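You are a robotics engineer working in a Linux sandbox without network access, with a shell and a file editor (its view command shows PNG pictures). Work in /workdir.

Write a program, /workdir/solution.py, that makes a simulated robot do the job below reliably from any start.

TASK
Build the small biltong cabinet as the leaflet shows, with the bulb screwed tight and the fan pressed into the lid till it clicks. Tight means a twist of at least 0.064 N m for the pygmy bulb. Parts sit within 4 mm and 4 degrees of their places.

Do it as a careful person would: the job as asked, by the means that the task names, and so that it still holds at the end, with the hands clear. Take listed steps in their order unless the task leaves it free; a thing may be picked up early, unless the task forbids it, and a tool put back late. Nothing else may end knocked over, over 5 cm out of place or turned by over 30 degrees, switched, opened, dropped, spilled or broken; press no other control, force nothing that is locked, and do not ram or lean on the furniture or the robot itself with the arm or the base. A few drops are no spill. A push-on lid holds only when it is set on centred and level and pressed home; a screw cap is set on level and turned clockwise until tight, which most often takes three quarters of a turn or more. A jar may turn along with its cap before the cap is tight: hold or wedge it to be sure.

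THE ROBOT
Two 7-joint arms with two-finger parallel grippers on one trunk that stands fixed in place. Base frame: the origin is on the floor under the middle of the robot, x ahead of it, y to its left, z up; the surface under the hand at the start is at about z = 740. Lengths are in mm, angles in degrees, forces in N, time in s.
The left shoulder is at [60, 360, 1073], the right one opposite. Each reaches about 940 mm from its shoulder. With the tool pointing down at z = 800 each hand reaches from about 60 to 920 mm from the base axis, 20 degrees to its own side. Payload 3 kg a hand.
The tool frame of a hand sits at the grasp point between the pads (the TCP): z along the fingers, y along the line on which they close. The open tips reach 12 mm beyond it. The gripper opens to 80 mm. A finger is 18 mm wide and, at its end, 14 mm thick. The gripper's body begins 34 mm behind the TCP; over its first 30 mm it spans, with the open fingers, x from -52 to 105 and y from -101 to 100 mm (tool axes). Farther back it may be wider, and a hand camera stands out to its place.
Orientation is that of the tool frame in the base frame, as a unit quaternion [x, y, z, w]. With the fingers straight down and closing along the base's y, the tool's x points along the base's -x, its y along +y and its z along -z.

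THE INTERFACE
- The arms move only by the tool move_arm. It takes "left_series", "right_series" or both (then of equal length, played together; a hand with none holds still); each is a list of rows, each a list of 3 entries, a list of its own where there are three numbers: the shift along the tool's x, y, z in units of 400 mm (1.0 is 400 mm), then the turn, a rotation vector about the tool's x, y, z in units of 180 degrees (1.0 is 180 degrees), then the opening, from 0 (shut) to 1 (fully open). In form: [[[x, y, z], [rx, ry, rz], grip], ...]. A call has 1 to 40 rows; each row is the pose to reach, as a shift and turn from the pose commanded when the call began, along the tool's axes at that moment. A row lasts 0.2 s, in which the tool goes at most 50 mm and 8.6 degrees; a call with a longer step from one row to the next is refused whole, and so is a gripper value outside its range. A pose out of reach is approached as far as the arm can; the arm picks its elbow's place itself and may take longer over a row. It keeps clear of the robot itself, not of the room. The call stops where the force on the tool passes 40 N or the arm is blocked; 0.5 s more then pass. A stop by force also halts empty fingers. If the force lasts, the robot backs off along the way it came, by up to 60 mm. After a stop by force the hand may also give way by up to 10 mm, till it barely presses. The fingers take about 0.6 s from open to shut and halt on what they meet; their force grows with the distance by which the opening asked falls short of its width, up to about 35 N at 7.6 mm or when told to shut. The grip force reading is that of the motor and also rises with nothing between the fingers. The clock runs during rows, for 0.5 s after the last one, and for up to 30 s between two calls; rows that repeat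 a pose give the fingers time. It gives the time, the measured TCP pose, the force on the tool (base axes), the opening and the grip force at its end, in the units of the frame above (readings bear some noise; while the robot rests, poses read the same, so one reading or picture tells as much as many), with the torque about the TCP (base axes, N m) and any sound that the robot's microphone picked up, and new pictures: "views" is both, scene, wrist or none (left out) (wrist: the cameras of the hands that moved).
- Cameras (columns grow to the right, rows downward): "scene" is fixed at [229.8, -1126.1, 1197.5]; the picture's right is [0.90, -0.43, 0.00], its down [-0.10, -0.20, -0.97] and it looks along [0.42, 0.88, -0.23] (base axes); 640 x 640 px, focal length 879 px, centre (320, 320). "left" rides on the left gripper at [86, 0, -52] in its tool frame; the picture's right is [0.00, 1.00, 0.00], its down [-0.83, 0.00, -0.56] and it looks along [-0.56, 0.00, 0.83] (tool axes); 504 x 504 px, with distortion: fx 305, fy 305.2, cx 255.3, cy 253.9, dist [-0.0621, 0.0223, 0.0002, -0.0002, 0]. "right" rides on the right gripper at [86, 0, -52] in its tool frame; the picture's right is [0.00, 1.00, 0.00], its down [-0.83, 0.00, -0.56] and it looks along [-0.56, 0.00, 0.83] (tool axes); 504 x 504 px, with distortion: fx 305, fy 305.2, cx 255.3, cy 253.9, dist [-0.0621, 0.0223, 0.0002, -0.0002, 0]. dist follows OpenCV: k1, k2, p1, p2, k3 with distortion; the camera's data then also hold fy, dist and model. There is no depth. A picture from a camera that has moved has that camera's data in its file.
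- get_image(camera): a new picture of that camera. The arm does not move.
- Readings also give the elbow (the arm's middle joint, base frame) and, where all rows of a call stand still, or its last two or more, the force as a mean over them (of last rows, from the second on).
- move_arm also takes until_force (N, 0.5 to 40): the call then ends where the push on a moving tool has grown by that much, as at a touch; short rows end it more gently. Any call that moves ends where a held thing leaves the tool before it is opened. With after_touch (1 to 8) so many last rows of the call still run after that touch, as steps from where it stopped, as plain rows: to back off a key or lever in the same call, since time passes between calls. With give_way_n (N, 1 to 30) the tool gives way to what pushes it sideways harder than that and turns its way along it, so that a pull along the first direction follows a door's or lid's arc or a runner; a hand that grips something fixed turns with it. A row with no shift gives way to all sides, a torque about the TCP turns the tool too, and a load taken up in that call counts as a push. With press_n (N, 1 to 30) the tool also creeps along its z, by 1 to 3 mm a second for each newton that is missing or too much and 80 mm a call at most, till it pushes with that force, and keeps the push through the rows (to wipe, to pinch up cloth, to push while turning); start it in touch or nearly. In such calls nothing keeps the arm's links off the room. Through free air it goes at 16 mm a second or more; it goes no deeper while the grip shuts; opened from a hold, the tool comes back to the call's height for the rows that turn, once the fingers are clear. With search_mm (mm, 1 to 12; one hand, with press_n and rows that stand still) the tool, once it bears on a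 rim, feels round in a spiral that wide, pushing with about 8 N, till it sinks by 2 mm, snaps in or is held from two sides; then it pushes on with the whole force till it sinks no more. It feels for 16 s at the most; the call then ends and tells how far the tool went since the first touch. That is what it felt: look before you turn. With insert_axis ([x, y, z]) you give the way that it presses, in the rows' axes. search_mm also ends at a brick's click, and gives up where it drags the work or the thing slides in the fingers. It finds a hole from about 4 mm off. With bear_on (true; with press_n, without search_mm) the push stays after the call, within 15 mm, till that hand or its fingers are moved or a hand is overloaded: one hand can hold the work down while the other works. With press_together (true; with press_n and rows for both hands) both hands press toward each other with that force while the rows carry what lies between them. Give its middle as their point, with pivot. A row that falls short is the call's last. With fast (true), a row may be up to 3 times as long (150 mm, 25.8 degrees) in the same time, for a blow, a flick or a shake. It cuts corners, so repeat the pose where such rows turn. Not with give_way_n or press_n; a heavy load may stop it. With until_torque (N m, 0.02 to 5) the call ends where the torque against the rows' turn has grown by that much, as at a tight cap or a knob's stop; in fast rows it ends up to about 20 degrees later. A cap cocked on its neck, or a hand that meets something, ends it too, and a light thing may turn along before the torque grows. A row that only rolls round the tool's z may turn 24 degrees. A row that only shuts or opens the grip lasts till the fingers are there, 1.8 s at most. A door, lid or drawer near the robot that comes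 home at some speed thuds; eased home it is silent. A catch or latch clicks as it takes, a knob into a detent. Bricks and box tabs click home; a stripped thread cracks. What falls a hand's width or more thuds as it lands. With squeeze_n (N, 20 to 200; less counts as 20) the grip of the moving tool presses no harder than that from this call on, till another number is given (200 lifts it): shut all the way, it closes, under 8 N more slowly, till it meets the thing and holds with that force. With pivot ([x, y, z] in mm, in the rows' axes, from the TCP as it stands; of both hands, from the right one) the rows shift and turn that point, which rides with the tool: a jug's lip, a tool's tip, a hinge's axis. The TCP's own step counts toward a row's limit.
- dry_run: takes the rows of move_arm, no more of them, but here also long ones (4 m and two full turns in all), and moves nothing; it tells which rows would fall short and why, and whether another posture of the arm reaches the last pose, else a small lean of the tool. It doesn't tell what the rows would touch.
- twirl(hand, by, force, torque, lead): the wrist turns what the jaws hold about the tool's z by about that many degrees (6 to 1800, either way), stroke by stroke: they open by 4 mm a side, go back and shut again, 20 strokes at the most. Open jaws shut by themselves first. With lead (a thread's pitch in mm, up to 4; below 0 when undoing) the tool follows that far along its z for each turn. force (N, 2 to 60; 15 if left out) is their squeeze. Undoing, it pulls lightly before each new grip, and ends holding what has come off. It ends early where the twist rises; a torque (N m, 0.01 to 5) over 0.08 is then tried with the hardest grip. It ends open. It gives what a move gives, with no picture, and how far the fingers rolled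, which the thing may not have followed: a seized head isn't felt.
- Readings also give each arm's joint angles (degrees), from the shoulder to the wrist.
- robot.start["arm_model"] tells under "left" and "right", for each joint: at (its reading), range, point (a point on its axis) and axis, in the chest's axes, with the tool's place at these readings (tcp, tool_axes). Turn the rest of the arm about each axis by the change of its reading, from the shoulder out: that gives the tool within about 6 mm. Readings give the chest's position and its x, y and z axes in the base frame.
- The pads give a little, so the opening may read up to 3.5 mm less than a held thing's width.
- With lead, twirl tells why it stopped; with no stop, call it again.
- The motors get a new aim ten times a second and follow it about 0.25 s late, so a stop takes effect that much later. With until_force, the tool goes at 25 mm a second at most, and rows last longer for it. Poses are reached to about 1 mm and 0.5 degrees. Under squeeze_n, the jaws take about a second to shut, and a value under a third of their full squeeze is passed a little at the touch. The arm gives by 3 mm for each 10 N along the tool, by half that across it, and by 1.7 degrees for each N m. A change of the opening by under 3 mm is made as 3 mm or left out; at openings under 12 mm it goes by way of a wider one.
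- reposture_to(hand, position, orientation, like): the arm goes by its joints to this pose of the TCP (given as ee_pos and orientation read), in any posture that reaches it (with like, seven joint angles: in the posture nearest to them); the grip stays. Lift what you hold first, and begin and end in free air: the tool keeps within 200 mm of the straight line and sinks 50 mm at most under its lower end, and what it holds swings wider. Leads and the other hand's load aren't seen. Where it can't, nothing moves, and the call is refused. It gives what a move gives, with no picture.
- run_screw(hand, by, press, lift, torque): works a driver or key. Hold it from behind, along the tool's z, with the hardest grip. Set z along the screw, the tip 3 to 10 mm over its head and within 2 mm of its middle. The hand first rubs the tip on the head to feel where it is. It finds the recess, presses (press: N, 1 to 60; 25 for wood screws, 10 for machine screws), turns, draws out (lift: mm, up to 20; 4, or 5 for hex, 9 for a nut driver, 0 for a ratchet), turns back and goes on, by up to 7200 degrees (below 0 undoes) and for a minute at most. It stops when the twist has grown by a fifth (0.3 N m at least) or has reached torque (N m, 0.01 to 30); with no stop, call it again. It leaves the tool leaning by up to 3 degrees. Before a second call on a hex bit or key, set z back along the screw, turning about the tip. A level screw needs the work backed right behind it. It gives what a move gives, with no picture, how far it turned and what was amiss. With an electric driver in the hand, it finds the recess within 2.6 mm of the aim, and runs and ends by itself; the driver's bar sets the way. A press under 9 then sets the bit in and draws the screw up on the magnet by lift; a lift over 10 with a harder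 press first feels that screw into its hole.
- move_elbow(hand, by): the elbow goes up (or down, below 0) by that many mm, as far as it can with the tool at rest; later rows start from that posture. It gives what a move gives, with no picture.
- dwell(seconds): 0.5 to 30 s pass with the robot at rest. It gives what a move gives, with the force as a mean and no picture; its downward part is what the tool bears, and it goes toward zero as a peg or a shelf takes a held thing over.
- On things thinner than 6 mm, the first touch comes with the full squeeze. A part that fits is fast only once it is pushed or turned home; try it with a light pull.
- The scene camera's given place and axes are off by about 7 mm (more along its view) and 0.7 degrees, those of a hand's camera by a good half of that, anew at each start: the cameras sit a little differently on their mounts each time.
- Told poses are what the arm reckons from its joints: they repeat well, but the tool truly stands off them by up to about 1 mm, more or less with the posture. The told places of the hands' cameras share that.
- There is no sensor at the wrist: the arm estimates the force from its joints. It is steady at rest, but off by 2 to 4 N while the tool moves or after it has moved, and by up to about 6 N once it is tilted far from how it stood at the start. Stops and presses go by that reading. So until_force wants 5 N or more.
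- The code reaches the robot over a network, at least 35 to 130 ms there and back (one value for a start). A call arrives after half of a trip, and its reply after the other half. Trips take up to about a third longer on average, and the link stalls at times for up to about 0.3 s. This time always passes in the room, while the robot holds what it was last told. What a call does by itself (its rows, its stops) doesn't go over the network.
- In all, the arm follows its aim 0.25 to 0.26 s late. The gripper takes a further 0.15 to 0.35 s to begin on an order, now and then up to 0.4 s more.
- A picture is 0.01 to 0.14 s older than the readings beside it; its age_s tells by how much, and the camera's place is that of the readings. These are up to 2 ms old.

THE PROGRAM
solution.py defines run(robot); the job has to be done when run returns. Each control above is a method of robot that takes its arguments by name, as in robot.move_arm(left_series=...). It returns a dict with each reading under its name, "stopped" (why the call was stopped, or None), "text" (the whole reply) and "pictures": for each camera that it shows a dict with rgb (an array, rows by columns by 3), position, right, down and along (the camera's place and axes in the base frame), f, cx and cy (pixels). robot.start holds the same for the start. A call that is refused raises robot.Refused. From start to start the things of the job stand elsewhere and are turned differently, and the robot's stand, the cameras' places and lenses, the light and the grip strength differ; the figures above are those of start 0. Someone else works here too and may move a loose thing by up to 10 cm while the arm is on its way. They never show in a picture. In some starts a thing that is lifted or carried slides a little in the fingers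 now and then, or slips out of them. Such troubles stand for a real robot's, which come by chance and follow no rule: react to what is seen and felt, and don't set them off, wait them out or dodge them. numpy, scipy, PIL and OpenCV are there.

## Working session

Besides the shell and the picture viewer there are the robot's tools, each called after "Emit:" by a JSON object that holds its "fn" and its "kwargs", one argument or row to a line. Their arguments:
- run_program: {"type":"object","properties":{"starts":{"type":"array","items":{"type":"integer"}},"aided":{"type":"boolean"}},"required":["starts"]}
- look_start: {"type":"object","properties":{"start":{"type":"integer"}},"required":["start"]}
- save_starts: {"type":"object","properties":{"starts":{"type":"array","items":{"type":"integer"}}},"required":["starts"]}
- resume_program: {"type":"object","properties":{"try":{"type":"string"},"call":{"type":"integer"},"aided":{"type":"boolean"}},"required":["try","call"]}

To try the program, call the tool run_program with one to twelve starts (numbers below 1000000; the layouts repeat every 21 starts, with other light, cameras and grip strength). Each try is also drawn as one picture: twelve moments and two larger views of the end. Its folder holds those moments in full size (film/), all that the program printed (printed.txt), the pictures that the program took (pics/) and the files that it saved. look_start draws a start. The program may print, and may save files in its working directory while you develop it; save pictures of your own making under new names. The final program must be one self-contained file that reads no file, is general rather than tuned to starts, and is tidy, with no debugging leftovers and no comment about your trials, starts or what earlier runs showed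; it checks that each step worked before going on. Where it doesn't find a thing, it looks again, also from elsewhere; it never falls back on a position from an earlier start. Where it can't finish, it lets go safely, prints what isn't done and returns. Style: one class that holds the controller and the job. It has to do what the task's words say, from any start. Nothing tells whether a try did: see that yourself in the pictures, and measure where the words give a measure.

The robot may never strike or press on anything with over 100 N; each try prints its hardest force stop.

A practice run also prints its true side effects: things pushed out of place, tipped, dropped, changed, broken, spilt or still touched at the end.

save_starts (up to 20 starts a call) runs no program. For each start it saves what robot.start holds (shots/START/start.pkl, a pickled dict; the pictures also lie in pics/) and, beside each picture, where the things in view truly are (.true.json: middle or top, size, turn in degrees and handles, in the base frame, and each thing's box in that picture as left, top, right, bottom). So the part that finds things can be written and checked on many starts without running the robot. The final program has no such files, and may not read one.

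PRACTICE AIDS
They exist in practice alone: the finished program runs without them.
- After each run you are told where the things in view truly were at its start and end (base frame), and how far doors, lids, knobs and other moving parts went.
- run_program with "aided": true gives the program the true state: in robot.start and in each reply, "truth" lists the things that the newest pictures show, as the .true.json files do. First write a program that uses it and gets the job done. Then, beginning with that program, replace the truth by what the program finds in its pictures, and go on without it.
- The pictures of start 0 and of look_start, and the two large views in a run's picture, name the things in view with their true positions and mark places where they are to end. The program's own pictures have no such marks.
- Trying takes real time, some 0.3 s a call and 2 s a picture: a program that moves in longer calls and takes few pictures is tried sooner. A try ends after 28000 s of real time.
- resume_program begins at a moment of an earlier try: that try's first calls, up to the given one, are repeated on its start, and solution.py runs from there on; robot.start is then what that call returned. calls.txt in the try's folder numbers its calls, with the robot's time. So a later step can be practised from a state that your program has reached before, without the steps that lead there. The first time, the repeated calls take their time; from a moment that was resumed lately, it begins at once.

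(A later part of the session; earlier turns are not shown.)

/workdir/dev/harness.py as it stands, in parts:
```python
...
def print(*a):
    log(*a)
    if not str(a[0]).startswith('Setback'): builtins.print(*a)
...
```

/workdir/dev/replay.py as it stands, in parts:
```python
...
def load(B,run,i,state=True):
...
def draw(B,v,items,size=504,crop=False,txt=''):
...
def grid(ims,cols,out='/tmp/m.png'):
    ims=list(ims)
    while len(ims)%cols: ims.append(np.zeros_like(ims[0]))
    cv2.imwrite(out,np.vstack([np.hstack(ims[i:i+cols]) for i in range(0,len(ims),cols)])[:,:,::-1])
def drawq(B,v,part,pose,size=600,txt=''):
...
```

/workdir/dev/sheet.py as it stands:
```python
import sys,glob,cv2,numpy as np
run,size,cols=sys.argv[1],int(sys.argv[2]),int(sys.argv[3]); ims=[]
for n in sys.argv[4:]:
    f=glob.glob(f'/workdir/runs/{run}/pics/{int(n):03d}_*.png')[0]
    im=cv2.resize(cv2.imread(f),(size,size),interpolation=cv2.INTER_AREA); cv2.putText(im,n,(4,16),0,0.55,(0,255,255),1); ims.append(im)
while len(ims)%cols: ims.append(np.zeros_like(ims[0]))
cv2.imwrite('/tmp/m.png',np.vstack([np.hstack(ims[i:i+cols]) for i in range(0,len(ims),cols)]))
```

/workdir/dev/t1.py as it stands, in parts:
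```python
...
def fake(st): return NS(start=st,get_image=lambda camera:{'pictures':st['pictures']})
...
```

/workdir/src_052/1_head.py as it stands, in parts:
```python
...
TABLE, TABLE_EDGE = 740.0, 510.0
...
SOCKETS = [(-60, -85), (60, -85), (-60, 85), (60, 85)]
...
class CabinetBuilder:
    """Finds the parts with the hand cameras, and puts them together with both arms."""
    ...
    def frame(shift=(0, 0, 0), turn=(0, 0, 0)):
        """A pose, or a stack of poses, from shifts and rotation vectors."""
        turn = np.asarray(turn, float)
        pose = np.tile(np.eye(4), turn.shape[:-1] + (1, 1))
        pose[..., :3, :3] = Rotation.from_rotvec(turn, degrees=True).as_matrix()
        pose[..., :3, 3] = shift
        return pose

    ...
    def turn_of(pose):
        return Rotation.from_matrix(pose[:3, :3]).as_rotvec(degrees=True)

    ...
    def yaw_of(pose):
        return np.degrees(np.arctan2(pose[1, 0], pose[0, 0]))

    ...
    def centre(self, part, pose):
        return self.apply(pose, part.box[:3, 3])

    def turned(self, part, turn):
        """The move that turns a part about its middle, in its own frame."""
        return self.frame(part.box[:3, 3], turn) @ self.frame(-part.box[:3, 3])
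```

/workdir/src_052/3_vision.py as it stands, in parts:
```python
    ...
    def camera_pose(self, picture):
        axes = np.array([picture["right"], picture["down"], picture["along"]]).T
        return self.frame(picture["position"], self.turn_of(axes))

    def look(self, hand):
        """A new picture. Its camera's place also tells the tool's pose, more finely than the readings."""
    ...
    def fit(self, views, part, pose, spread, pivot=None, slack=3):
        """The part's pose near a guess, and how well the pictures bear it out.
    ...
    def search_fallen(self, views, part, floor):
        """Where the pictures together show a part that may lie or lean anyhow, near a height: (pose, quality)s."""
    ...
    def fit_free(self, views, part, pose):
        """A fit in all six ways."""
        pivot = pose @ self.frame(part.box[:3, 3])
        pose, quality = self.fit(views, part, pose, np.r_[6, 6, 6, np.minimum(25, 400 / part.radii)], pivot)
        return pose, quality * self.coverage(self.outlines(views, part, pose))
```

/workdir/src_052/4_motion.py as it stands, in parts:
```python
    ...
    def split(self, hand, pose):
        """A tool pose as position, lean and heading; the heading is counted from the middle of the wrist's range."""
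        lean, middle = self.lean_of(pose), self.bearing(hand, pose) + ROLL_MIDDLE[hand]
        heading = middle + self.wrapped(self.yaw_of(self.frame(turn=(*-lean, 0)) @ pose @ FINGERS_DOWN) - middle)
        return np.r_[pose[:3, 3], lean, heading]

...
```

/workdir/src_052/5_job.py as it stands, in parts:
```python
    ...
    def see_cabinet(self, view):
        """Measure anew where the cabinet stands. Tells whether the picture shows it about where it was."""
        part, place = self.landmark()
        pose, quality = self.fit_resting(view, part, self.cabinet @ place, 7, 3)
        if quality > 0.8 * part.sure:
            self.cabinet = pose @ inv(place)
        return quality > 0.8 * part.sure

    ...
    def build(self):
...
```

View /tmp/m1.png

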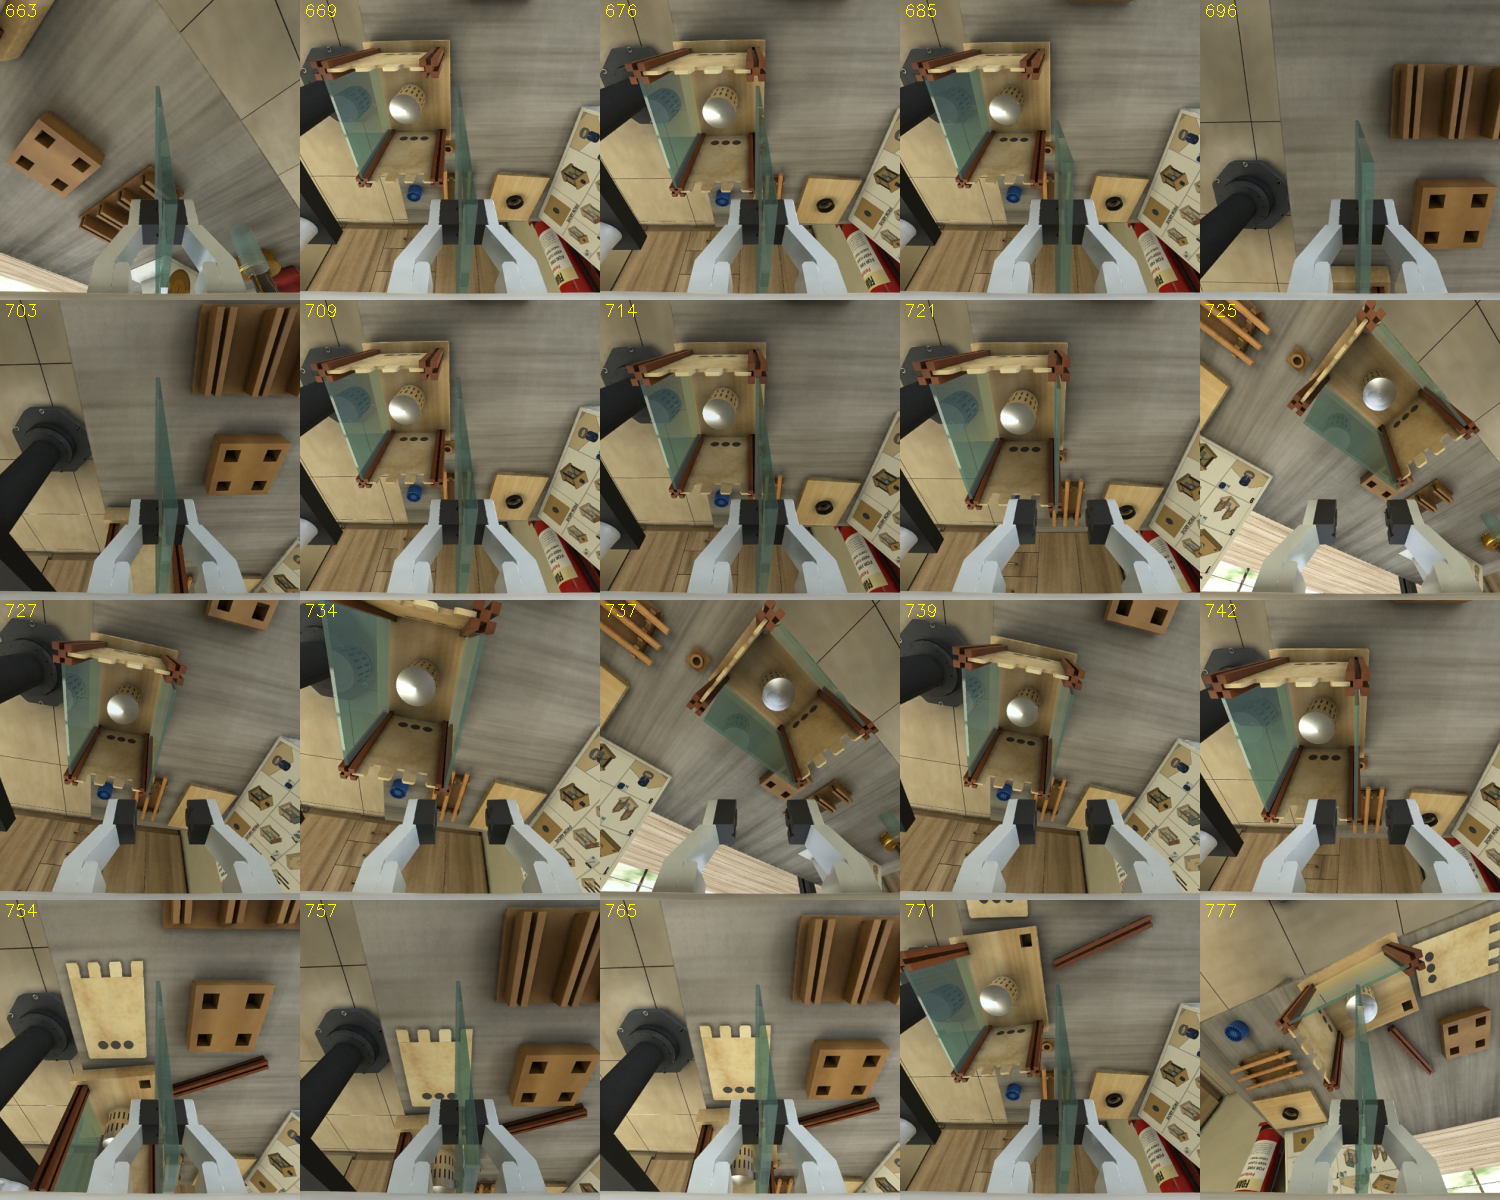

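View /tmp/m2.png

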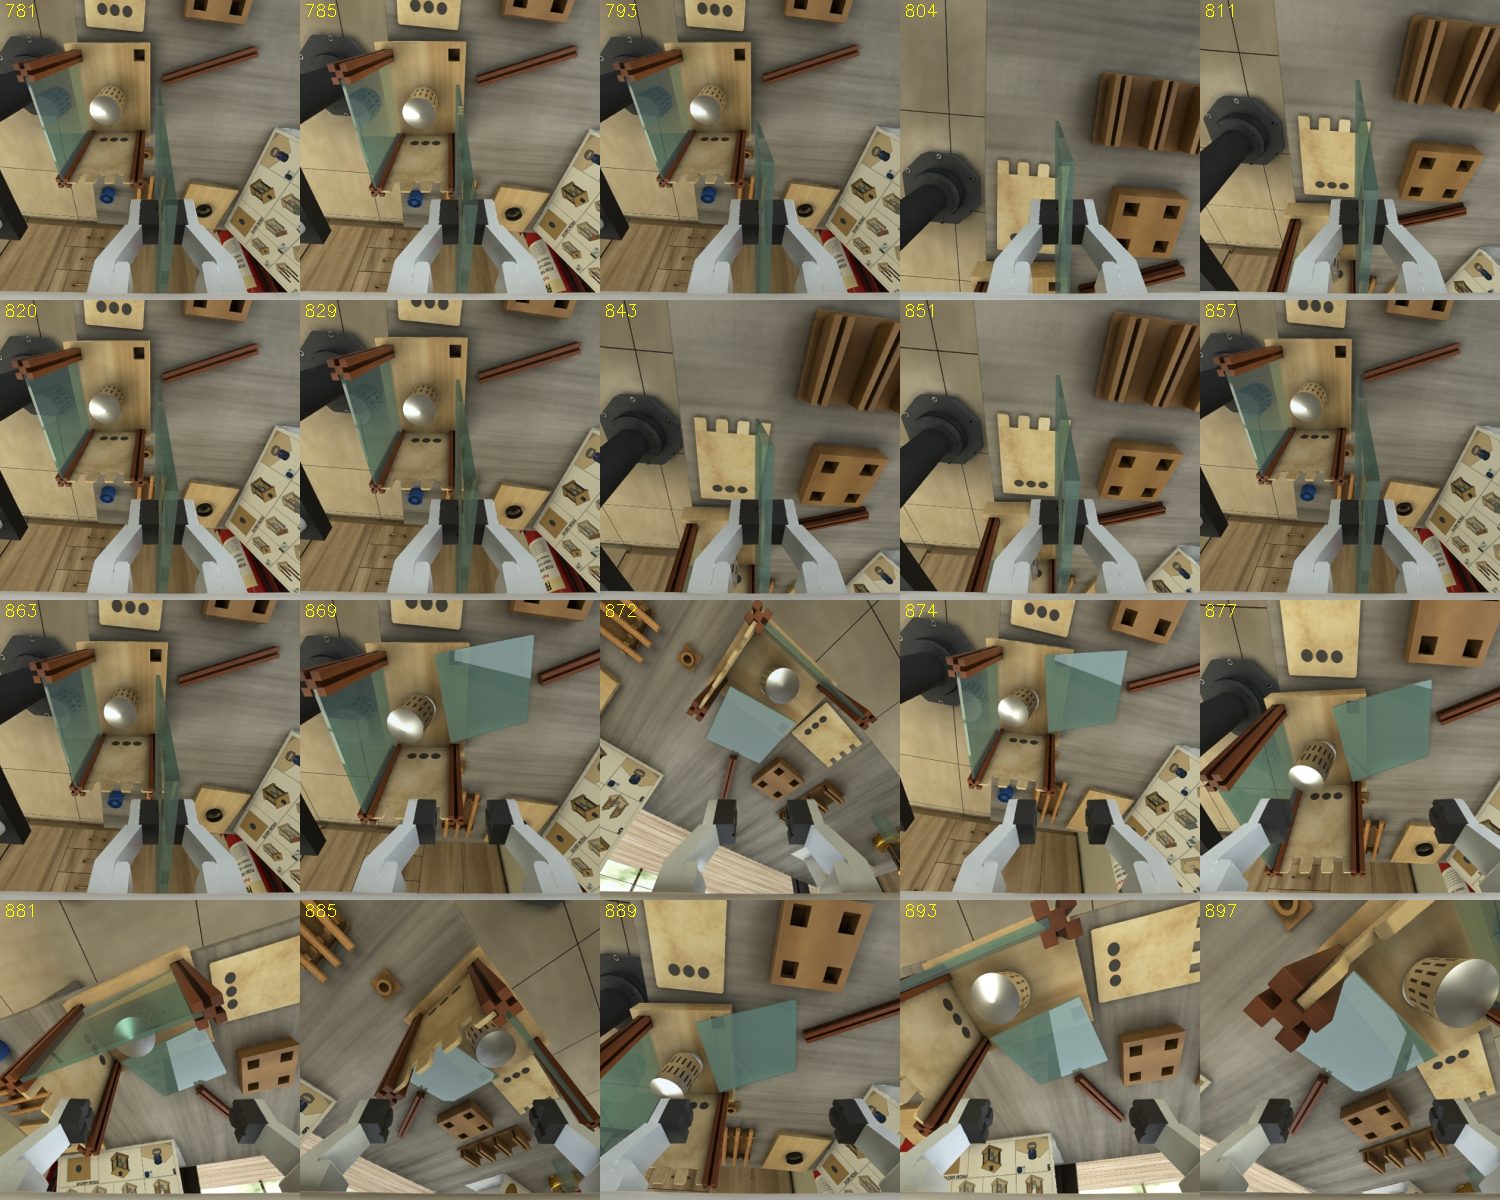

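```bash
cd /workdir && python3 dev/sheet.py 053_start147 504 3 544 703 709 714 721 742; cat dev/replay.py; cat dev/r9.py; ls dev
```

```text
from t1 import *
def base():
    st=pickle.load(open('/workdir/shots/0/start.pkl','rb')); return CabinetBuilder(fake(st))
def load(B,run,i,state=True):
    d=pickle.load(open(f'/workdir/runs/{run}/v{i:03d}.pkl','rb')); v=NS(**d); v.tint=None; v.mask=1
    v.rgb=cv2.imread(f'/workdir/runs/{run}/v{i:03d}.png')[:,:,::-1].astype(np.float32)
    logs=np.log(cv2.GaussianBlur(v.rgb,(0,0),1.0)+4); v.chroma=logs[...,:2]-logs[...,1:]-v.grey
    B.mount_error=d['mount_error']; B.width=d['width']; B.tool[v.hand]=v.tool; v.gripper=B.own_boxes(v.hand)
    if state:
        B.loose=[(B.parts[n],P) for n,P in d['loose']]; B.built=[(B.parts[n],P) for n,P in d['built']]; B.cabinet=d['cabinet']
        B.racks=[(B.parts[n].rack,P) for n,P in d.get('racks',[])]; B.lost=dict(d.get('lost',{}))
        B.load=d['load'] and NS(**dict(d['load'],part=B.parts[d['load']['part']]))
    return v
def fits(run):
    f=open(f'/workdir/runs/{run}/fits.pkl','rb'); out=[]
    while True:
        try: out.append(pickle.load(f))
        except EOFError: return out
def draw(B,v,items,size=504,crop=False,txt=''):
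    im=v.rgb.astype(np.uint8).copy(); U=[]
    for part,pose in items:
        P,a,_=B.outline(v,B.shape_at(part,pose),B.screens(v,part,pose)); U.append(B.project(v,P))
    A=np.concatenate(U) if U else np.zeros((0,2)); c=np.array([252,252.]); r=252
    if crop and len(A): c=(A.min(0)+A.max(0))/2; r=min(252,np.ptp(A,axis=0).max()/2+20)
    k=size/(2*r); im=cv2.warpAffine(im,np.array([[k,0,size/2-k*c[0]],[0,k,size/2-k*c[1]]]),(size,size),flags=cv2.INTER_CUBIC)
    for n,u in enumerate(U):
        for p in (u-c)*k+size/2: cv2.circle(im,(int(p[0]*16),int(p[1]*16)),12,[(0,255,0),(255,0,255),(0,255,255)][n%3],-1,cv2.LINE_AA,4)
    cv2.putText(im,txt,(4,14),0,0.45,(255,255,0),1); return im
def grid(ims,cols,out='/tmp/m.png'):
    ims=list(ims)
    while len(ims)%cols: ims.append(np.zeros_like(ims[0]))
    cv2.imwrite(out,np.vstack([np.hstack(ims[i:i+cols]) for i in range(0,len(ims),cols)])[:,:,::-1])
def drawq(B,v,part,pose,size=600,txt=''):
    P,a,_=B.outline(v,B.shape_at(part,pose),B.screens(v,part,pose)); U=B.project(v,P)
    L=B.layers(v,part,1); k=np.rint(np.arctan2(a[:,1],a[:,0])*16/2/np.pi).astype(int)%16
    q=L[k,np.rint(U[:,1]).astype(int),np.rint(U[:,0]).astype(int)]
    c=(U.min(0)+U.max(0))/2 if len(U) else np.array([252,252.]); r=min(252,np.ptp(U,axis=0).max()/2+20) if len(U) else 252; z=size/(2*r)
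    im=cv2.warpAffine(v.rgb.astype(np.uint8),np.array([[z,0,size/2-z*c[0]],[0,z,size/2-z*c[1]]]),(size,size),flags=cv2.INTER_CUBIC)
    for p,s in zip((U-c)*z+size/2,q): cv2.circle(im,(int(p[0]*16),int(p[1]*16)),24,(int(255*(1-s)),int(255*s),0 if s>0.3 else 255),-1,cv2.LINE_AA,4)
    cv2.putText(im,txt+' %.2f'%q.mean(),(4,14),0,0.45,(255,255,0),1); return im
from replay import *
import warnings; warnings.simplefilter('ignore')
B=base(); p=B.parts['bulb']
for run,i in (('052_start141',57),('052_start142',34)):
    V=[load(B,run,k) for k in (i-2,i-1,i)]; B.views_round=lambda *a:V; B.can_follow=lambda *a:True
    P=B.settled(p,B.confirm(p,[f for f in fits(run) if f[0]==i][0][3])[1])
    W=sorted(B.grasps(p,P),key=lambda w:w.cost); print(len(W),sorted({(round(B.split('left',inv(w.held))[3]),round(w.cost)) for w in W[:40]})[:12])
    w=B.choose_grasp(p,P); B.load=w; pts=B.obstacles(B.things()+B.racks)
    home=B.raised(B.cabinet,52); out=[]
    for pl in B.turns(home)[::2]:
        T=pl@inv(w.held); out.append((round(np.degrees(np.arctan2(T[1,2],T[0,2]))),round(min(999,B.strain(w.hand,T,0))),round(B.room(w.hand,T,pts),1)))
    print(w.hand,B.split('left',inv(w.held))[3:5],[tuple(map(float,o)) for o in out if o[1]<999]); B.load=None
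__pycache__
cam.py
drops.py
e1.py
e10.py
e11.py
e12.py
e13.py
e14.py
e15.py
e2.py
e3.py
e4.py
e5.py
e6.py
e7.py
e8.py
e9.py
ed.py
explib.py
fitlib.py
harness.py
mk.sh
mkexp.sh
mkrig.sh
mont.py
p1.py
p10.py
p11.py
p12.py
p13.py
p14.py
p15.py
p2.py
p3.py
p4.py
p5.py
p6.py
p7.py
p8.py
p9.py
r1.py
r2.py
r3.py
r4.py
r5.py
r6.py
r7.py
r8.py
r9.py
raw.py
refit.py
replay.py
sheet.py
show.py
smoke.py
stats.py
sum.sh
t1.py
t10.py
t11.py
t12.py
t13.py
t14.py
t15.py
t16.py
t17.py
t18.py
t19.py
t2.py
t20.py
t21.py
t22.py
t23.py
t24.py
t25.py
t26.py
t27.py
t28.py
t29.py
t3.py
t30.py
t31.py
t32.py
t33.py
t34.py
t35.py
t36.py
t37.py
t38.py
t39.py
t4.py
t40.py
t41.py
t42.py
t43.py
t44.py
t45.py
t5.py
t6.py
t7.py
t8.py
t9.py
vis.py
x1.py
x2.py
x3.py
x4.py
x5.py
x6.py
x7.py
x8.py
x9.py
```

View /tmp/m.png

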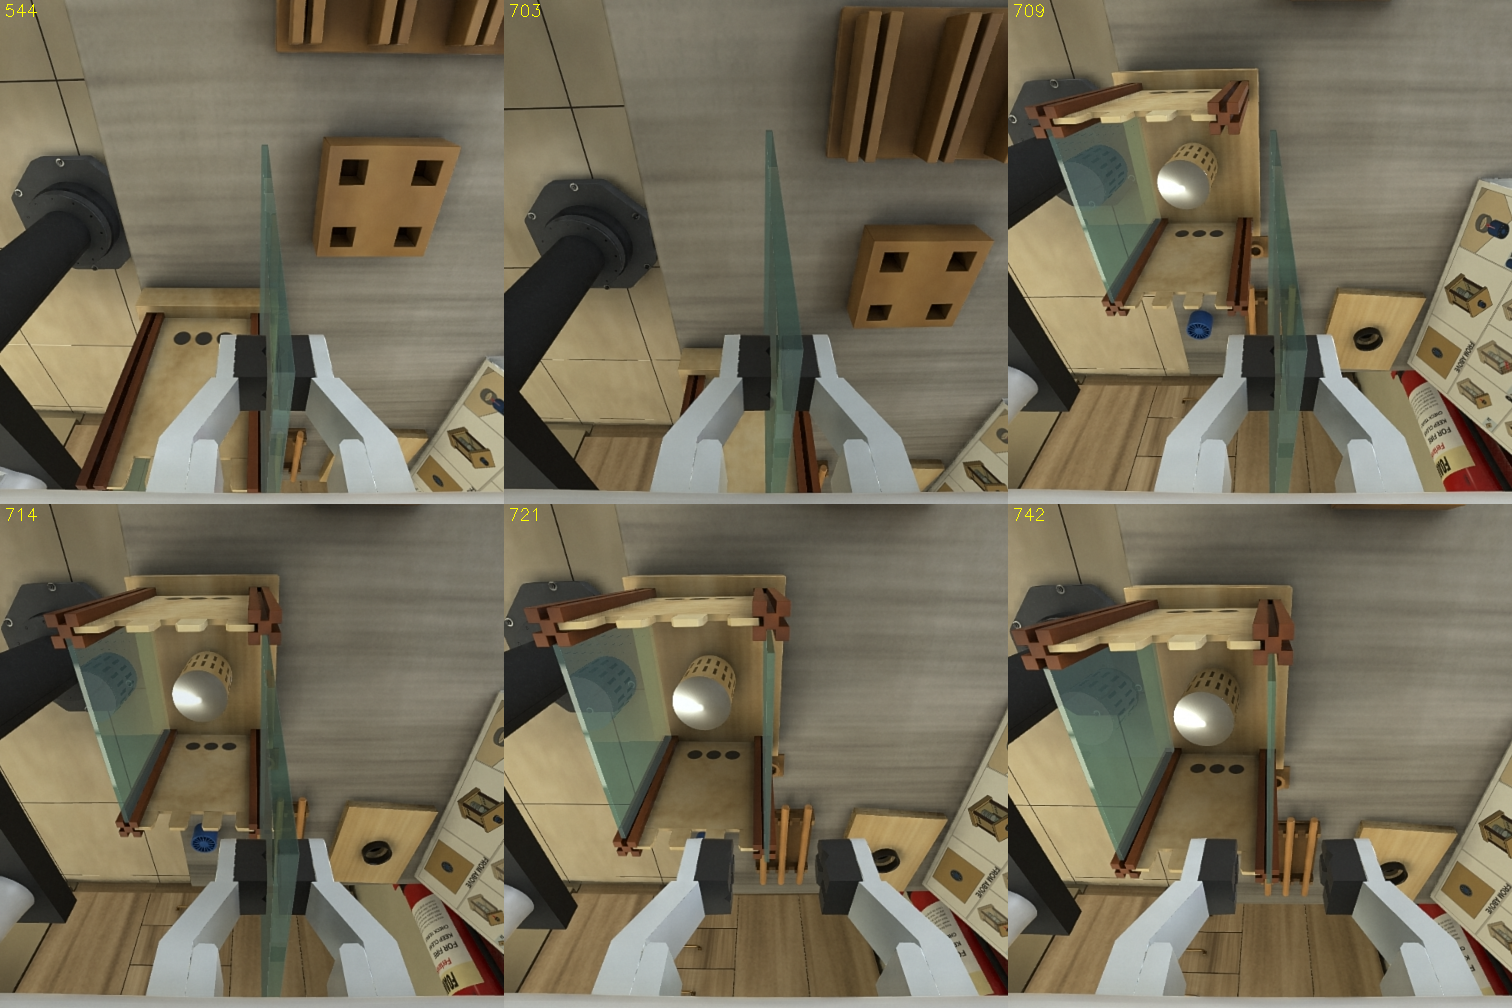

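```bash
cd /workdir/dev && cat t1.py | head -40; cat > plain.py <<'E'
"""Offline views from the pics/ of a clean build."""
from replay import *
import glob,json
def picture(run,n):
    f=glob.glob(f'/workdir/runs/{run}/pics/{n:03d}_*.png'); f=[g for g in f if 'scene' not in g]
    return {g.split('_')[-1][:-4]:dict(json.load(open(g[:-3]+'json')),rgb=cv2.imread(g)[:,:,::-1].copy()) for g in f}
def start(run):
    st=dict(pickle.load(open('/workdir/shots/0/start.pkl','rb'))); B=CabinetBuilder(fake(st))
    return B
def see(B,run,n,width=80):
    (hand,p),=picture(run,n).items(); B.robot=NS(get_image=lambda camera:{'pictures':{camera:p}}); B.width[hand]=width
    B.tool[hand]=B.camera_pose(p)@inv(B.mounts[hand][0]); return B.look(hand)
def calibrate(B,run,first,ns):
    v=see(B,run,first); base=B.parts['base']; B.cabinet=B.frame((598,160,740)); B.built=[(base,np.eye(4))]
    it=iter(ns); B.go=lambda *a:None; look=B.look
    V=[see(B,run,n) for n in ns]; B.find_cabinet=lambda h:B.see_cabinet(V[0]); it=iter(V[1:]); B.look=lambda h:next(it); B.room=lambda *a:99
    B.calibrate(v.hand); del B.look,B.room,B.go,B.find_cabinet
    m=B.mount_error[v.hand]; print('mount',m[:3,3],B.turn_of(m),B.cabinet[:3,3])
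E
cat > r10.py <<'E'
from plain import *
import warnings; warnings.simplefilter('ignore')
run='053_start147'; B=start(run); calibrate(B,run,6,[50,52,55,57,60,62,64,67]); p=B.parts['clear panel']; B.built=[]
ims=[]
for ns in ((564,568,572),(597,601,605),(632,636,640)):
    V=[see(B,run,n) for n in ns]
    H=sorted(B.search_fallen(V,p,TABLE),key=lambda h:-h[1]); g=H[0][0]
    print(ns,[(round(q,2),B.centre(p,P).round(1).tolist(),round(np.degrees(np.arctan2(P[1,2],P[0,2]))%180)) for P,q in H[:5]])
    for turn in (0,90,0,90):
        P,q=B.fit_free(V,p,g@B.turned(p,(0,turn,0))); print('  ',turn,round(q,3),B.centre(p,P).round(1),round(np.degrees(np.arctan2(P[1,2],P[0,2]))%180),round(np.degrees(np.arccos(abs(P[2,1]))),1))
E
time python3 r10.py
```

```text
import sys,glob,pickle,json,time,numpy as np,cv2
from types import SimpleNamespace as NS
np.set_printoptions(precision=2,suppress=True,linewidth=200)
exec(''.join(open(f).read() for f in sorted(glob.glob('/workdir/src/[1-5]_*.py'))))
NAMES={'cabinet base':'base','pygmy bulb':'bulb','slotted drip shield':'shield','grooved post':'post','notched end panel':'end panel','clear wide panel':'clear panel','hanging rod':'rod','cabinet lid':'lid','blue fan':'fan'}
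def fake(st): return NS(start=st,get_image=lambda camera:{'pictures':st['pictures']})
if __name__=='__main__':
  h=sys.argv[1]; names=sys.argv[2].split(',')
  for s in map(int,sys.argv[3:]):
    st=pickle.load(open(f'/workdir/shots/{s}/start.pkl','rb')); B=CabinetBuilder(fake(st)); v=B.look(h)
    T=json.load(open(f'/workdir/shots/{s}/pics/000_scene.true.json'))['things']
    for n in names:
        p=B.parts[n]; t0=time.time(); tr=[t for t in T if NAMES.get(t['name'])==n]
        F=B.search(v,p,B.frame((0,0,p.rest)),len(tr)); out=[]
        for P,q in F:
            d=min((P[:2,3]-t['centre'][:2] for t in tr),key=np.linalg.norm)
            out.append('%s%.2f(%.0f,%.0f)'%('*' if np.linalg.norm(d)<12 else '',q,*(d if np.linalg.norm(d)<12 else P[:2,3])))
        print(s,n,'%.1fs'%(time.time()-t0),' '.join(out))
mount [-3.9   3.74 -0.44] [ 0.16 -0.22 -0.24] [598.12 160.53 739.81]
(564, 568, 572) [(np.float64(0.56), [576.0, 561.9, 741.0], 90), (np.float64(0.56), [576.0, 561.9, 741.0], 90), (np.float64(0.56), [576.0, 561.9, 741.0], 90), (np.float64(0.55), [576.0, 561.9, 741.0], 90), (np.float64(0.55), [576.0, 561.9, 741.0], 90)]
   0 0.554 [576.  561.9 741. ] 90 0.7
   90 0.341 [579.6 557.6 736.4] 179 2.6
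   0 0.555 [576.  561.9 741. ] 90 0.7
   90 0.341 [579.7 557.6 736.9] 180 2.0
(597, 601, 605) [(np.float64(0.52), [560.3, 451.2, 741.4], 89), (np.float64(0.52), [560.3, 451.2, 741.4], 89), (np.float64(0.52), [560.3, 451.2, 741.4], 89), (np.float64(0.52), [560.3, 451.2, 741.4], 89), (np.float64(0.52), [560.3, 451.2, 741.4], 89)]
   0 0.522 [560.3 451.2 741.4] 89 0.1
   90 0.286 [563.4 456.7 737.3] 0 2.2
   0 0.522 [560.3 451.2 741.4] 89 0.1
   90 0.264 [563.7 447.9 736.3] 180 2.3
(632, 636, 640) [(np.float64(0.5), [545.3, 496.9, 741.2], 138), (np.float64(0.5), [545.3, 496.9, 741.2], 138), (np.float64(0.5), [545.3, 496.9, 741.2], 138), (np.float64(0.5), [545.3, 496.9, 741.2], 138), (np.float64(0.5), [545.3, 496.9, 741.2], 138)]
   0 0.498 [545.3 496.9 741.2] 138 0.4
   90 0.347 [545.5 501.9 737.2] 48 2.7
   0 0.498 [545.3 496.9 741.2] 138 0.4
   90 0.346 [545.5 501.9 737.2] 48 2.7
real	0m33.609s
user	0m33.831s
sys	0m0.284s
```

```bash
cd /workdir/dev && cat > r11.py <<'E'
from plain import *
import warnings; warnings.simplefilter('ignore')
run='053_start147'; B=start(run); calibrate(B,run,6,[50,52,55,57,60,62,64,67]); p=B.parts['clear panel']; B.built=[]
for n in (544,651,656,663,669,676,685,696,703,709,714,721,742):
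    v=see(B,run,n,4 if n<720 else 28); T=v.tool
    print(n,T[:3,3].round(1),'z',T[:3,2].round(2),'x',T[:3,0].round(2))
E
time python3 r11.py; sed -n '595,700p' ../runs/053_start147/calls.txt | awk '{printf "%s:%s%s ", $1,$2,($4=="get_image"?"*":"")}'
```

```text
mount [-3.9   3.74 -0.44] [ 0.16 -0.22 -0.24] [598.12 160.53 739.81]
544 [660.8 420.6 968.9] z [-0. -0. -1.] x [ 0.  1. -0.]
651 [469.9 505.  781.3] z [ 0.74 -0.67 -0.  ] x [-0.67 -0.74  0.  ]
656 [589.  426.6 925.6] z [-0.01 -0.   -1.  ] x [-0.67 -0.75  0.  ]
663 [588.  426.3 939.5] z [-0.    0.01 -1.  ] x [-0.67 -0.74 -0.  ]
669 [ 688.3  196.7 1101.3] z [ 0. -0. -1.] x [ 0.01  1.   -0.  ]
676 [ 657.7  196.5 1082. ] z [ 0.02 -0.01 -1.  ] x [ 0.01  1.   -0.01]
685 [ 688.1  197.3 1101.5] z [ 0.01  0.   -1.  ] x [0. 1. 0.]
696 [620.8 497.2 922.9] z [ 0.    0.31 -0.95] x [0.   0.95 0.31]
703 [619.7 495.7 939.3] z [ 0.01 -0.   -1.  ] x [ 0.  1. -0.]
709 [ 688.4  198.7 1102.4] z [ 0.01 -0.01 -1.  ] x [ 0.01  1.   -0.01]
714 [ 658.8  199.4 1081.8] z [ 0.01 -0.   -1.  ] x [ 0.  1. -0.]
721 [ 658.5  199.4 1062.2] z [ 0.01 -0.01 -1.  ] x [-0.    1.   -0.01]
742 [ 661.5  208.  1044.2] z [-0.01 -0.   -1.  ] x [-0.  1. -0.]
595:1317.8 596:1319.4 597:1321.0 598:1321.0* 599:1325.9 600:1329.3 601:1332.5 602:1335.1 603:1335.2* 604:1337.5 605:1339.5 606:1340.8 607:1342.2 608:1343.8 609:1345.6 610:1345.7* 611:1349.1 612:1352.3 613:1353.7 614:1356.5 615:1357.9 616:1358.0* 617:1359.9 618:1361.7 619:1363.5 620:1365.3 621:1367.1 622:1370.0 623:1370.1* 624:1372.1 625:1373.9 626:1375.7 627:1377.9 628:1379.3 629:1380.9 630:1382.3 631:1382.3* 632:1384.5 633:1385.9 634:1387.5 635:1389.9 636:1391.3 637:1394.1 638:1397.7 639:1399.0 640:1400.4 641:1402.4 642:1402.5* 643:1404.8 644:1407.8 645:1409.4 646:1411.0 647:1412.6 648:1414.4 649:1414.5*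 650:1418.0 651:1420.4 652:1421.8 653:1425.8 654:1427.2 655:1427.3* 656:1429.3 657:1431.1 658:1432.9 659:1435.9 660:1436.0* 661:1443.9 662:1445.3 663:1447.0 664:1448.7 665:1450.3 666:1451.9 667:1452.0* 668:1453.5 669:1457.9 670:1458.0* 671:1462.4 672:1462.5* 673:1464.2 674:1465.7 675:1467.2 676:1471.0 677:1472.9 678:1474.5 679:1474.6* 680:1476.1 681:1480.3 682:1480.4* 683:1484.8 684:1484.9* 685:1486.5 686:1487.8 687:1487.9* 688:1491.6 689:1494.6 690:1496.6 691:1498.2 692:1501.9 693:1503.3 694:1504.6 695:1508.4 696:1511.8 697:1515.6 698:1519.2 699:1519.2* 700:1521.2 
real	0m1.521s
user	0m1.537s
sys	0m0.187s
```

```bash
cd /workdir && python3 - <<'E'
import cv2,numpy as np,glob
def im(n): return cv2.imread(glob.glob(f'runs/053_start147/pics/{n:03d}_left.png')[0])
def crop(n,x,y,r,s=500):
    I=im(n); k=s/(2*r); J=cv2.warpAffine(I,np.array([[k,0,s/2-k*x],[0,k,s/2-k*y]],float),(s,s),flags=cv2.INTER_CUBIC); J=np.uint8(255*(J/255.)**0.7); cv2.putText(J,str(n),(4,16),0,0.6,(0,255,255),1); return J
L=[crop(721,262,310,60),crop(721,262,130,60),crop(725,240,190,190),crop(734,220,170,170),crop(742,262,320,60),crop(737,290,170,170)]
cv2.imwrite('/tmp/m.png',np.vstack([np.hstack(L[:3]),np.hstack(L[3:])]))
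E
```

```text
(no output)
```

View /tmp/m.png

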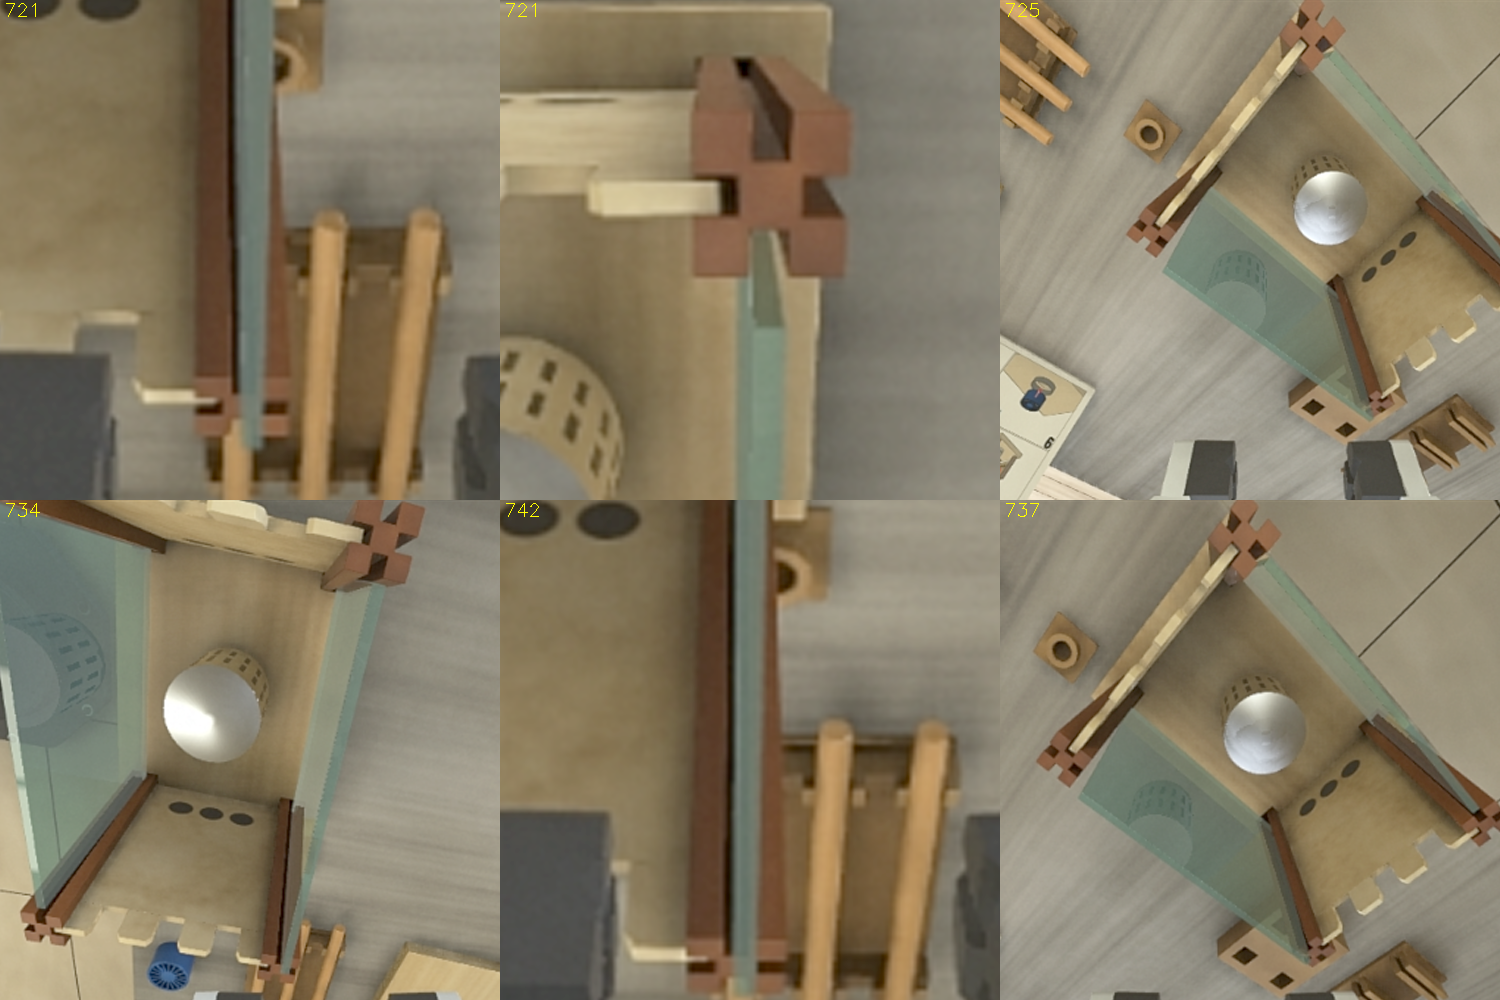

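```bash
cd /workdir/dev && cat > r12.py <<'E'
from plain import *
import warnings; warnings.simplefilter('ignore')
run='053_start147'; B=start(run); calibrate(B,run,6,[50,52,55,57,60,62,64,67]); p=B.parts['clear panel']
B.built=[(B.parts['base'],np.eye(4))]
ims=[]
for ns in ((531,),(709,),(721,725,727),(734,737,739),(742,)):
    V=[see(B,run,n,28 if n>720 or n==531 else 4) for n in ns]; B.built=[]
    Pb,q=B.fit(V,B.parts['base'],B.cabinet,(5,5,1,0,0,2)); print(ns,'base',Pb[:3,3],round(B.yaw_of(Pb),2),round(q,2))
    for x,y in SOCKETS:
        P,q=B.fit(V,B.parts['post top'],Pb@B.frame((x,y,10)),(5,5,8*(len(V)>1),0,0,3)); print('    post',x,y,(inv(Pb)@P)[:3,3]-(x,y,10),round(q,2))
    if len(V)>1:
      for turn in (0,90):
        for z in (5,15,25):
            g=Pb@B.frame((60,0,35+z),(0,0,90))@B.turned(p,(0,turn,0)); P,q=B.fit_free(V,p,g); R=inv(Pb)@P
            print('    panel',turn,z,B.centre(p,R)-(60,0,35+84),B.turn_of(inv(g)@P),round(q,2))
        ims+=[draw(B,v,[(p,P)],400,True) for v in V]
grid(ims,3)
E
time python3 r12.py
```

```text
mount [-3.9   3.74 -0.44] [ 0.16 -0.22 -0.24] [598.12 160.53 739.81]
(531,) base [598.14 162.96 739.69] -0.06 0.43
    post -60 -85 [-0.32 -1.43  0.  ] 0.61
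    post 60 -85 [-0.04 -1.8   0.  ] 0.76
    post -60 85 [-0.01 -1.03 -0.  ] 0.79
    post 60 85 [-0.27 -1.41 -0.  ] 0.75
(709,) base [598.05 159.57 739.77] -0.17 0.25
    post -60 -85 [-0.49  0.79 -0.  ] 0.44
    post 60 -85 [-0.08  0.75 -0.  ] 0.49
    post -60 85 [ 0.16  0.97 -0.  ] 0.57
    post 60 85 [-0.14  0.74  0.  ] 0.63
(721, 725, 727) base [598.29 159.8  739.86] -0.23 0.26
    post -60 -85 [-1.   -5.89 -0.44] 0.59
    post 60 -85 [-0.13 -2.28 -1.7 ] 0.3
    post -60 85 [-0.93  6.12 -1.53] 0.69
    post 60 85 [-5.05  2.34 -1.13] 0.25
    panel 0 5 [ 3.6   3.06 12.12] [-0.77 -1.54  0.63] 0.18
    panel 0 15 [ 1.51  1.78 21.55] [-0.36  0.31  0.12] 0.32
    panel 0 25 [ 1.49  1.79 21.62] [-0.36  0.31  0.12] 0.32
    panel 90 5 [ 3.08 -1.85  9.15] [-0.39 -2.36 -0.99] 0.17
    panel 90 15 [ 1.47 -2.29 20.88] [-0.16 -0.19  0.22] 0.19
    panel 90 25 [ 0.26 -0.89 25.95] [-0.31 -0.33  0.43] 0.29
(734, 737, 739) base [598.6  160.03 740.13] -0.18 0.19
    post -60 -85 [-1.1  -6.03 -0.6 ] 0.61
    post 60 -85 [-0.93 -3.57  4.01] 0.28
    post -60 85 [-3.56  4.8  -8.04] 0.48
    post 60 85 [-5.23  2.52 -1.16] 0.25
    panel 0 5 [3.52 1.85 6.92] [-0.87 -1.87  0.69] 0.33
    panel 0 15 [ 1.21  1.34 17.67] [-0.42 -0.12  0.32] 0.39
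    panel 0 25 [ 1.2   1.36 17.72] [-0.42 -0.13  0.32] 0.39
    panel 90 5 [ 2.38  0.44 10.85] [-0.54 -0.83 -0.16] 0.27
    panel 90 15 [ 0.08 -1.17 21.64] [-0.44 -0.52  0.38] 0.33
    panel 90 25 [ 0.07 -1.14 21.68] [-0.44 -0.54  0.38] 0.33
(742,) base [598.16 162.23 739.65] -0.27 0.32
    post -60 -85 [-0.76 -4.63  0.  ] 0.31
    post 60 -85 [ 0.22 -2.68  0.  ] 0.34
    post -60 85 [ 0.05  4.7  -0.  ] 0.64
    post 60 85 [ 0.87  4.37 -0.  ] 0.14
real	0m4.938s
user	0m4.956s
sys	0m0.406s
```

```bash
cd /workdir/dev && python3 -c "
import json;T=json.load(open('/workdir/shots/0/pics/000_scene.true.json'))['things']
for t in T:
    if 'panel' in t['name'] or 'post' in t['name']: print(t['name'],t['size'])" | sort | uniq; cat > r13.py <<'E'
from plain import *
import warnings; warnings.simplefilter('ignore')
run='053_start147'; B=start(run); calibrate(B,run,6,[50,52,55,57,60,62,64,67]); p=B.parts['clear panel']; B.built=[]
V=[see(B,run,n) for n in (632,636,640)]
g=B.frame((545.3,496.9,742),(0,0,138+90))@B.frame(turn=(90,0,0))@B.frame((0,0,-84)); ims=[]
for turn in (0,90):
    P,q=B.fit_free(V,p,g@B.turned(p,(0,turn,0))); print(q,B.centre(p,P),P[:3,2])
    ims+=[drawq(B,v,p,P,500) for v in V]
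grid(ims,3)
E
python3 r13.py
```

```text
clear wide panel [160.0, 4.0, 168.0]
grooved post [20.0, 20.0, 195.0]
notched end panel [110.0, 4.0, 168.0]
mount [-3.9   3.74 -0.44] [ 0.16 -0.22 -0.24] [598.12 160.53 739.81]
0.4979738562091503 [545.34 496.93 741.25] [-0.74  0.67 -0.01]
0.3422875816993464 [545.48 501.86 737.2 ] [-0.67 -0.74  0.05]
```

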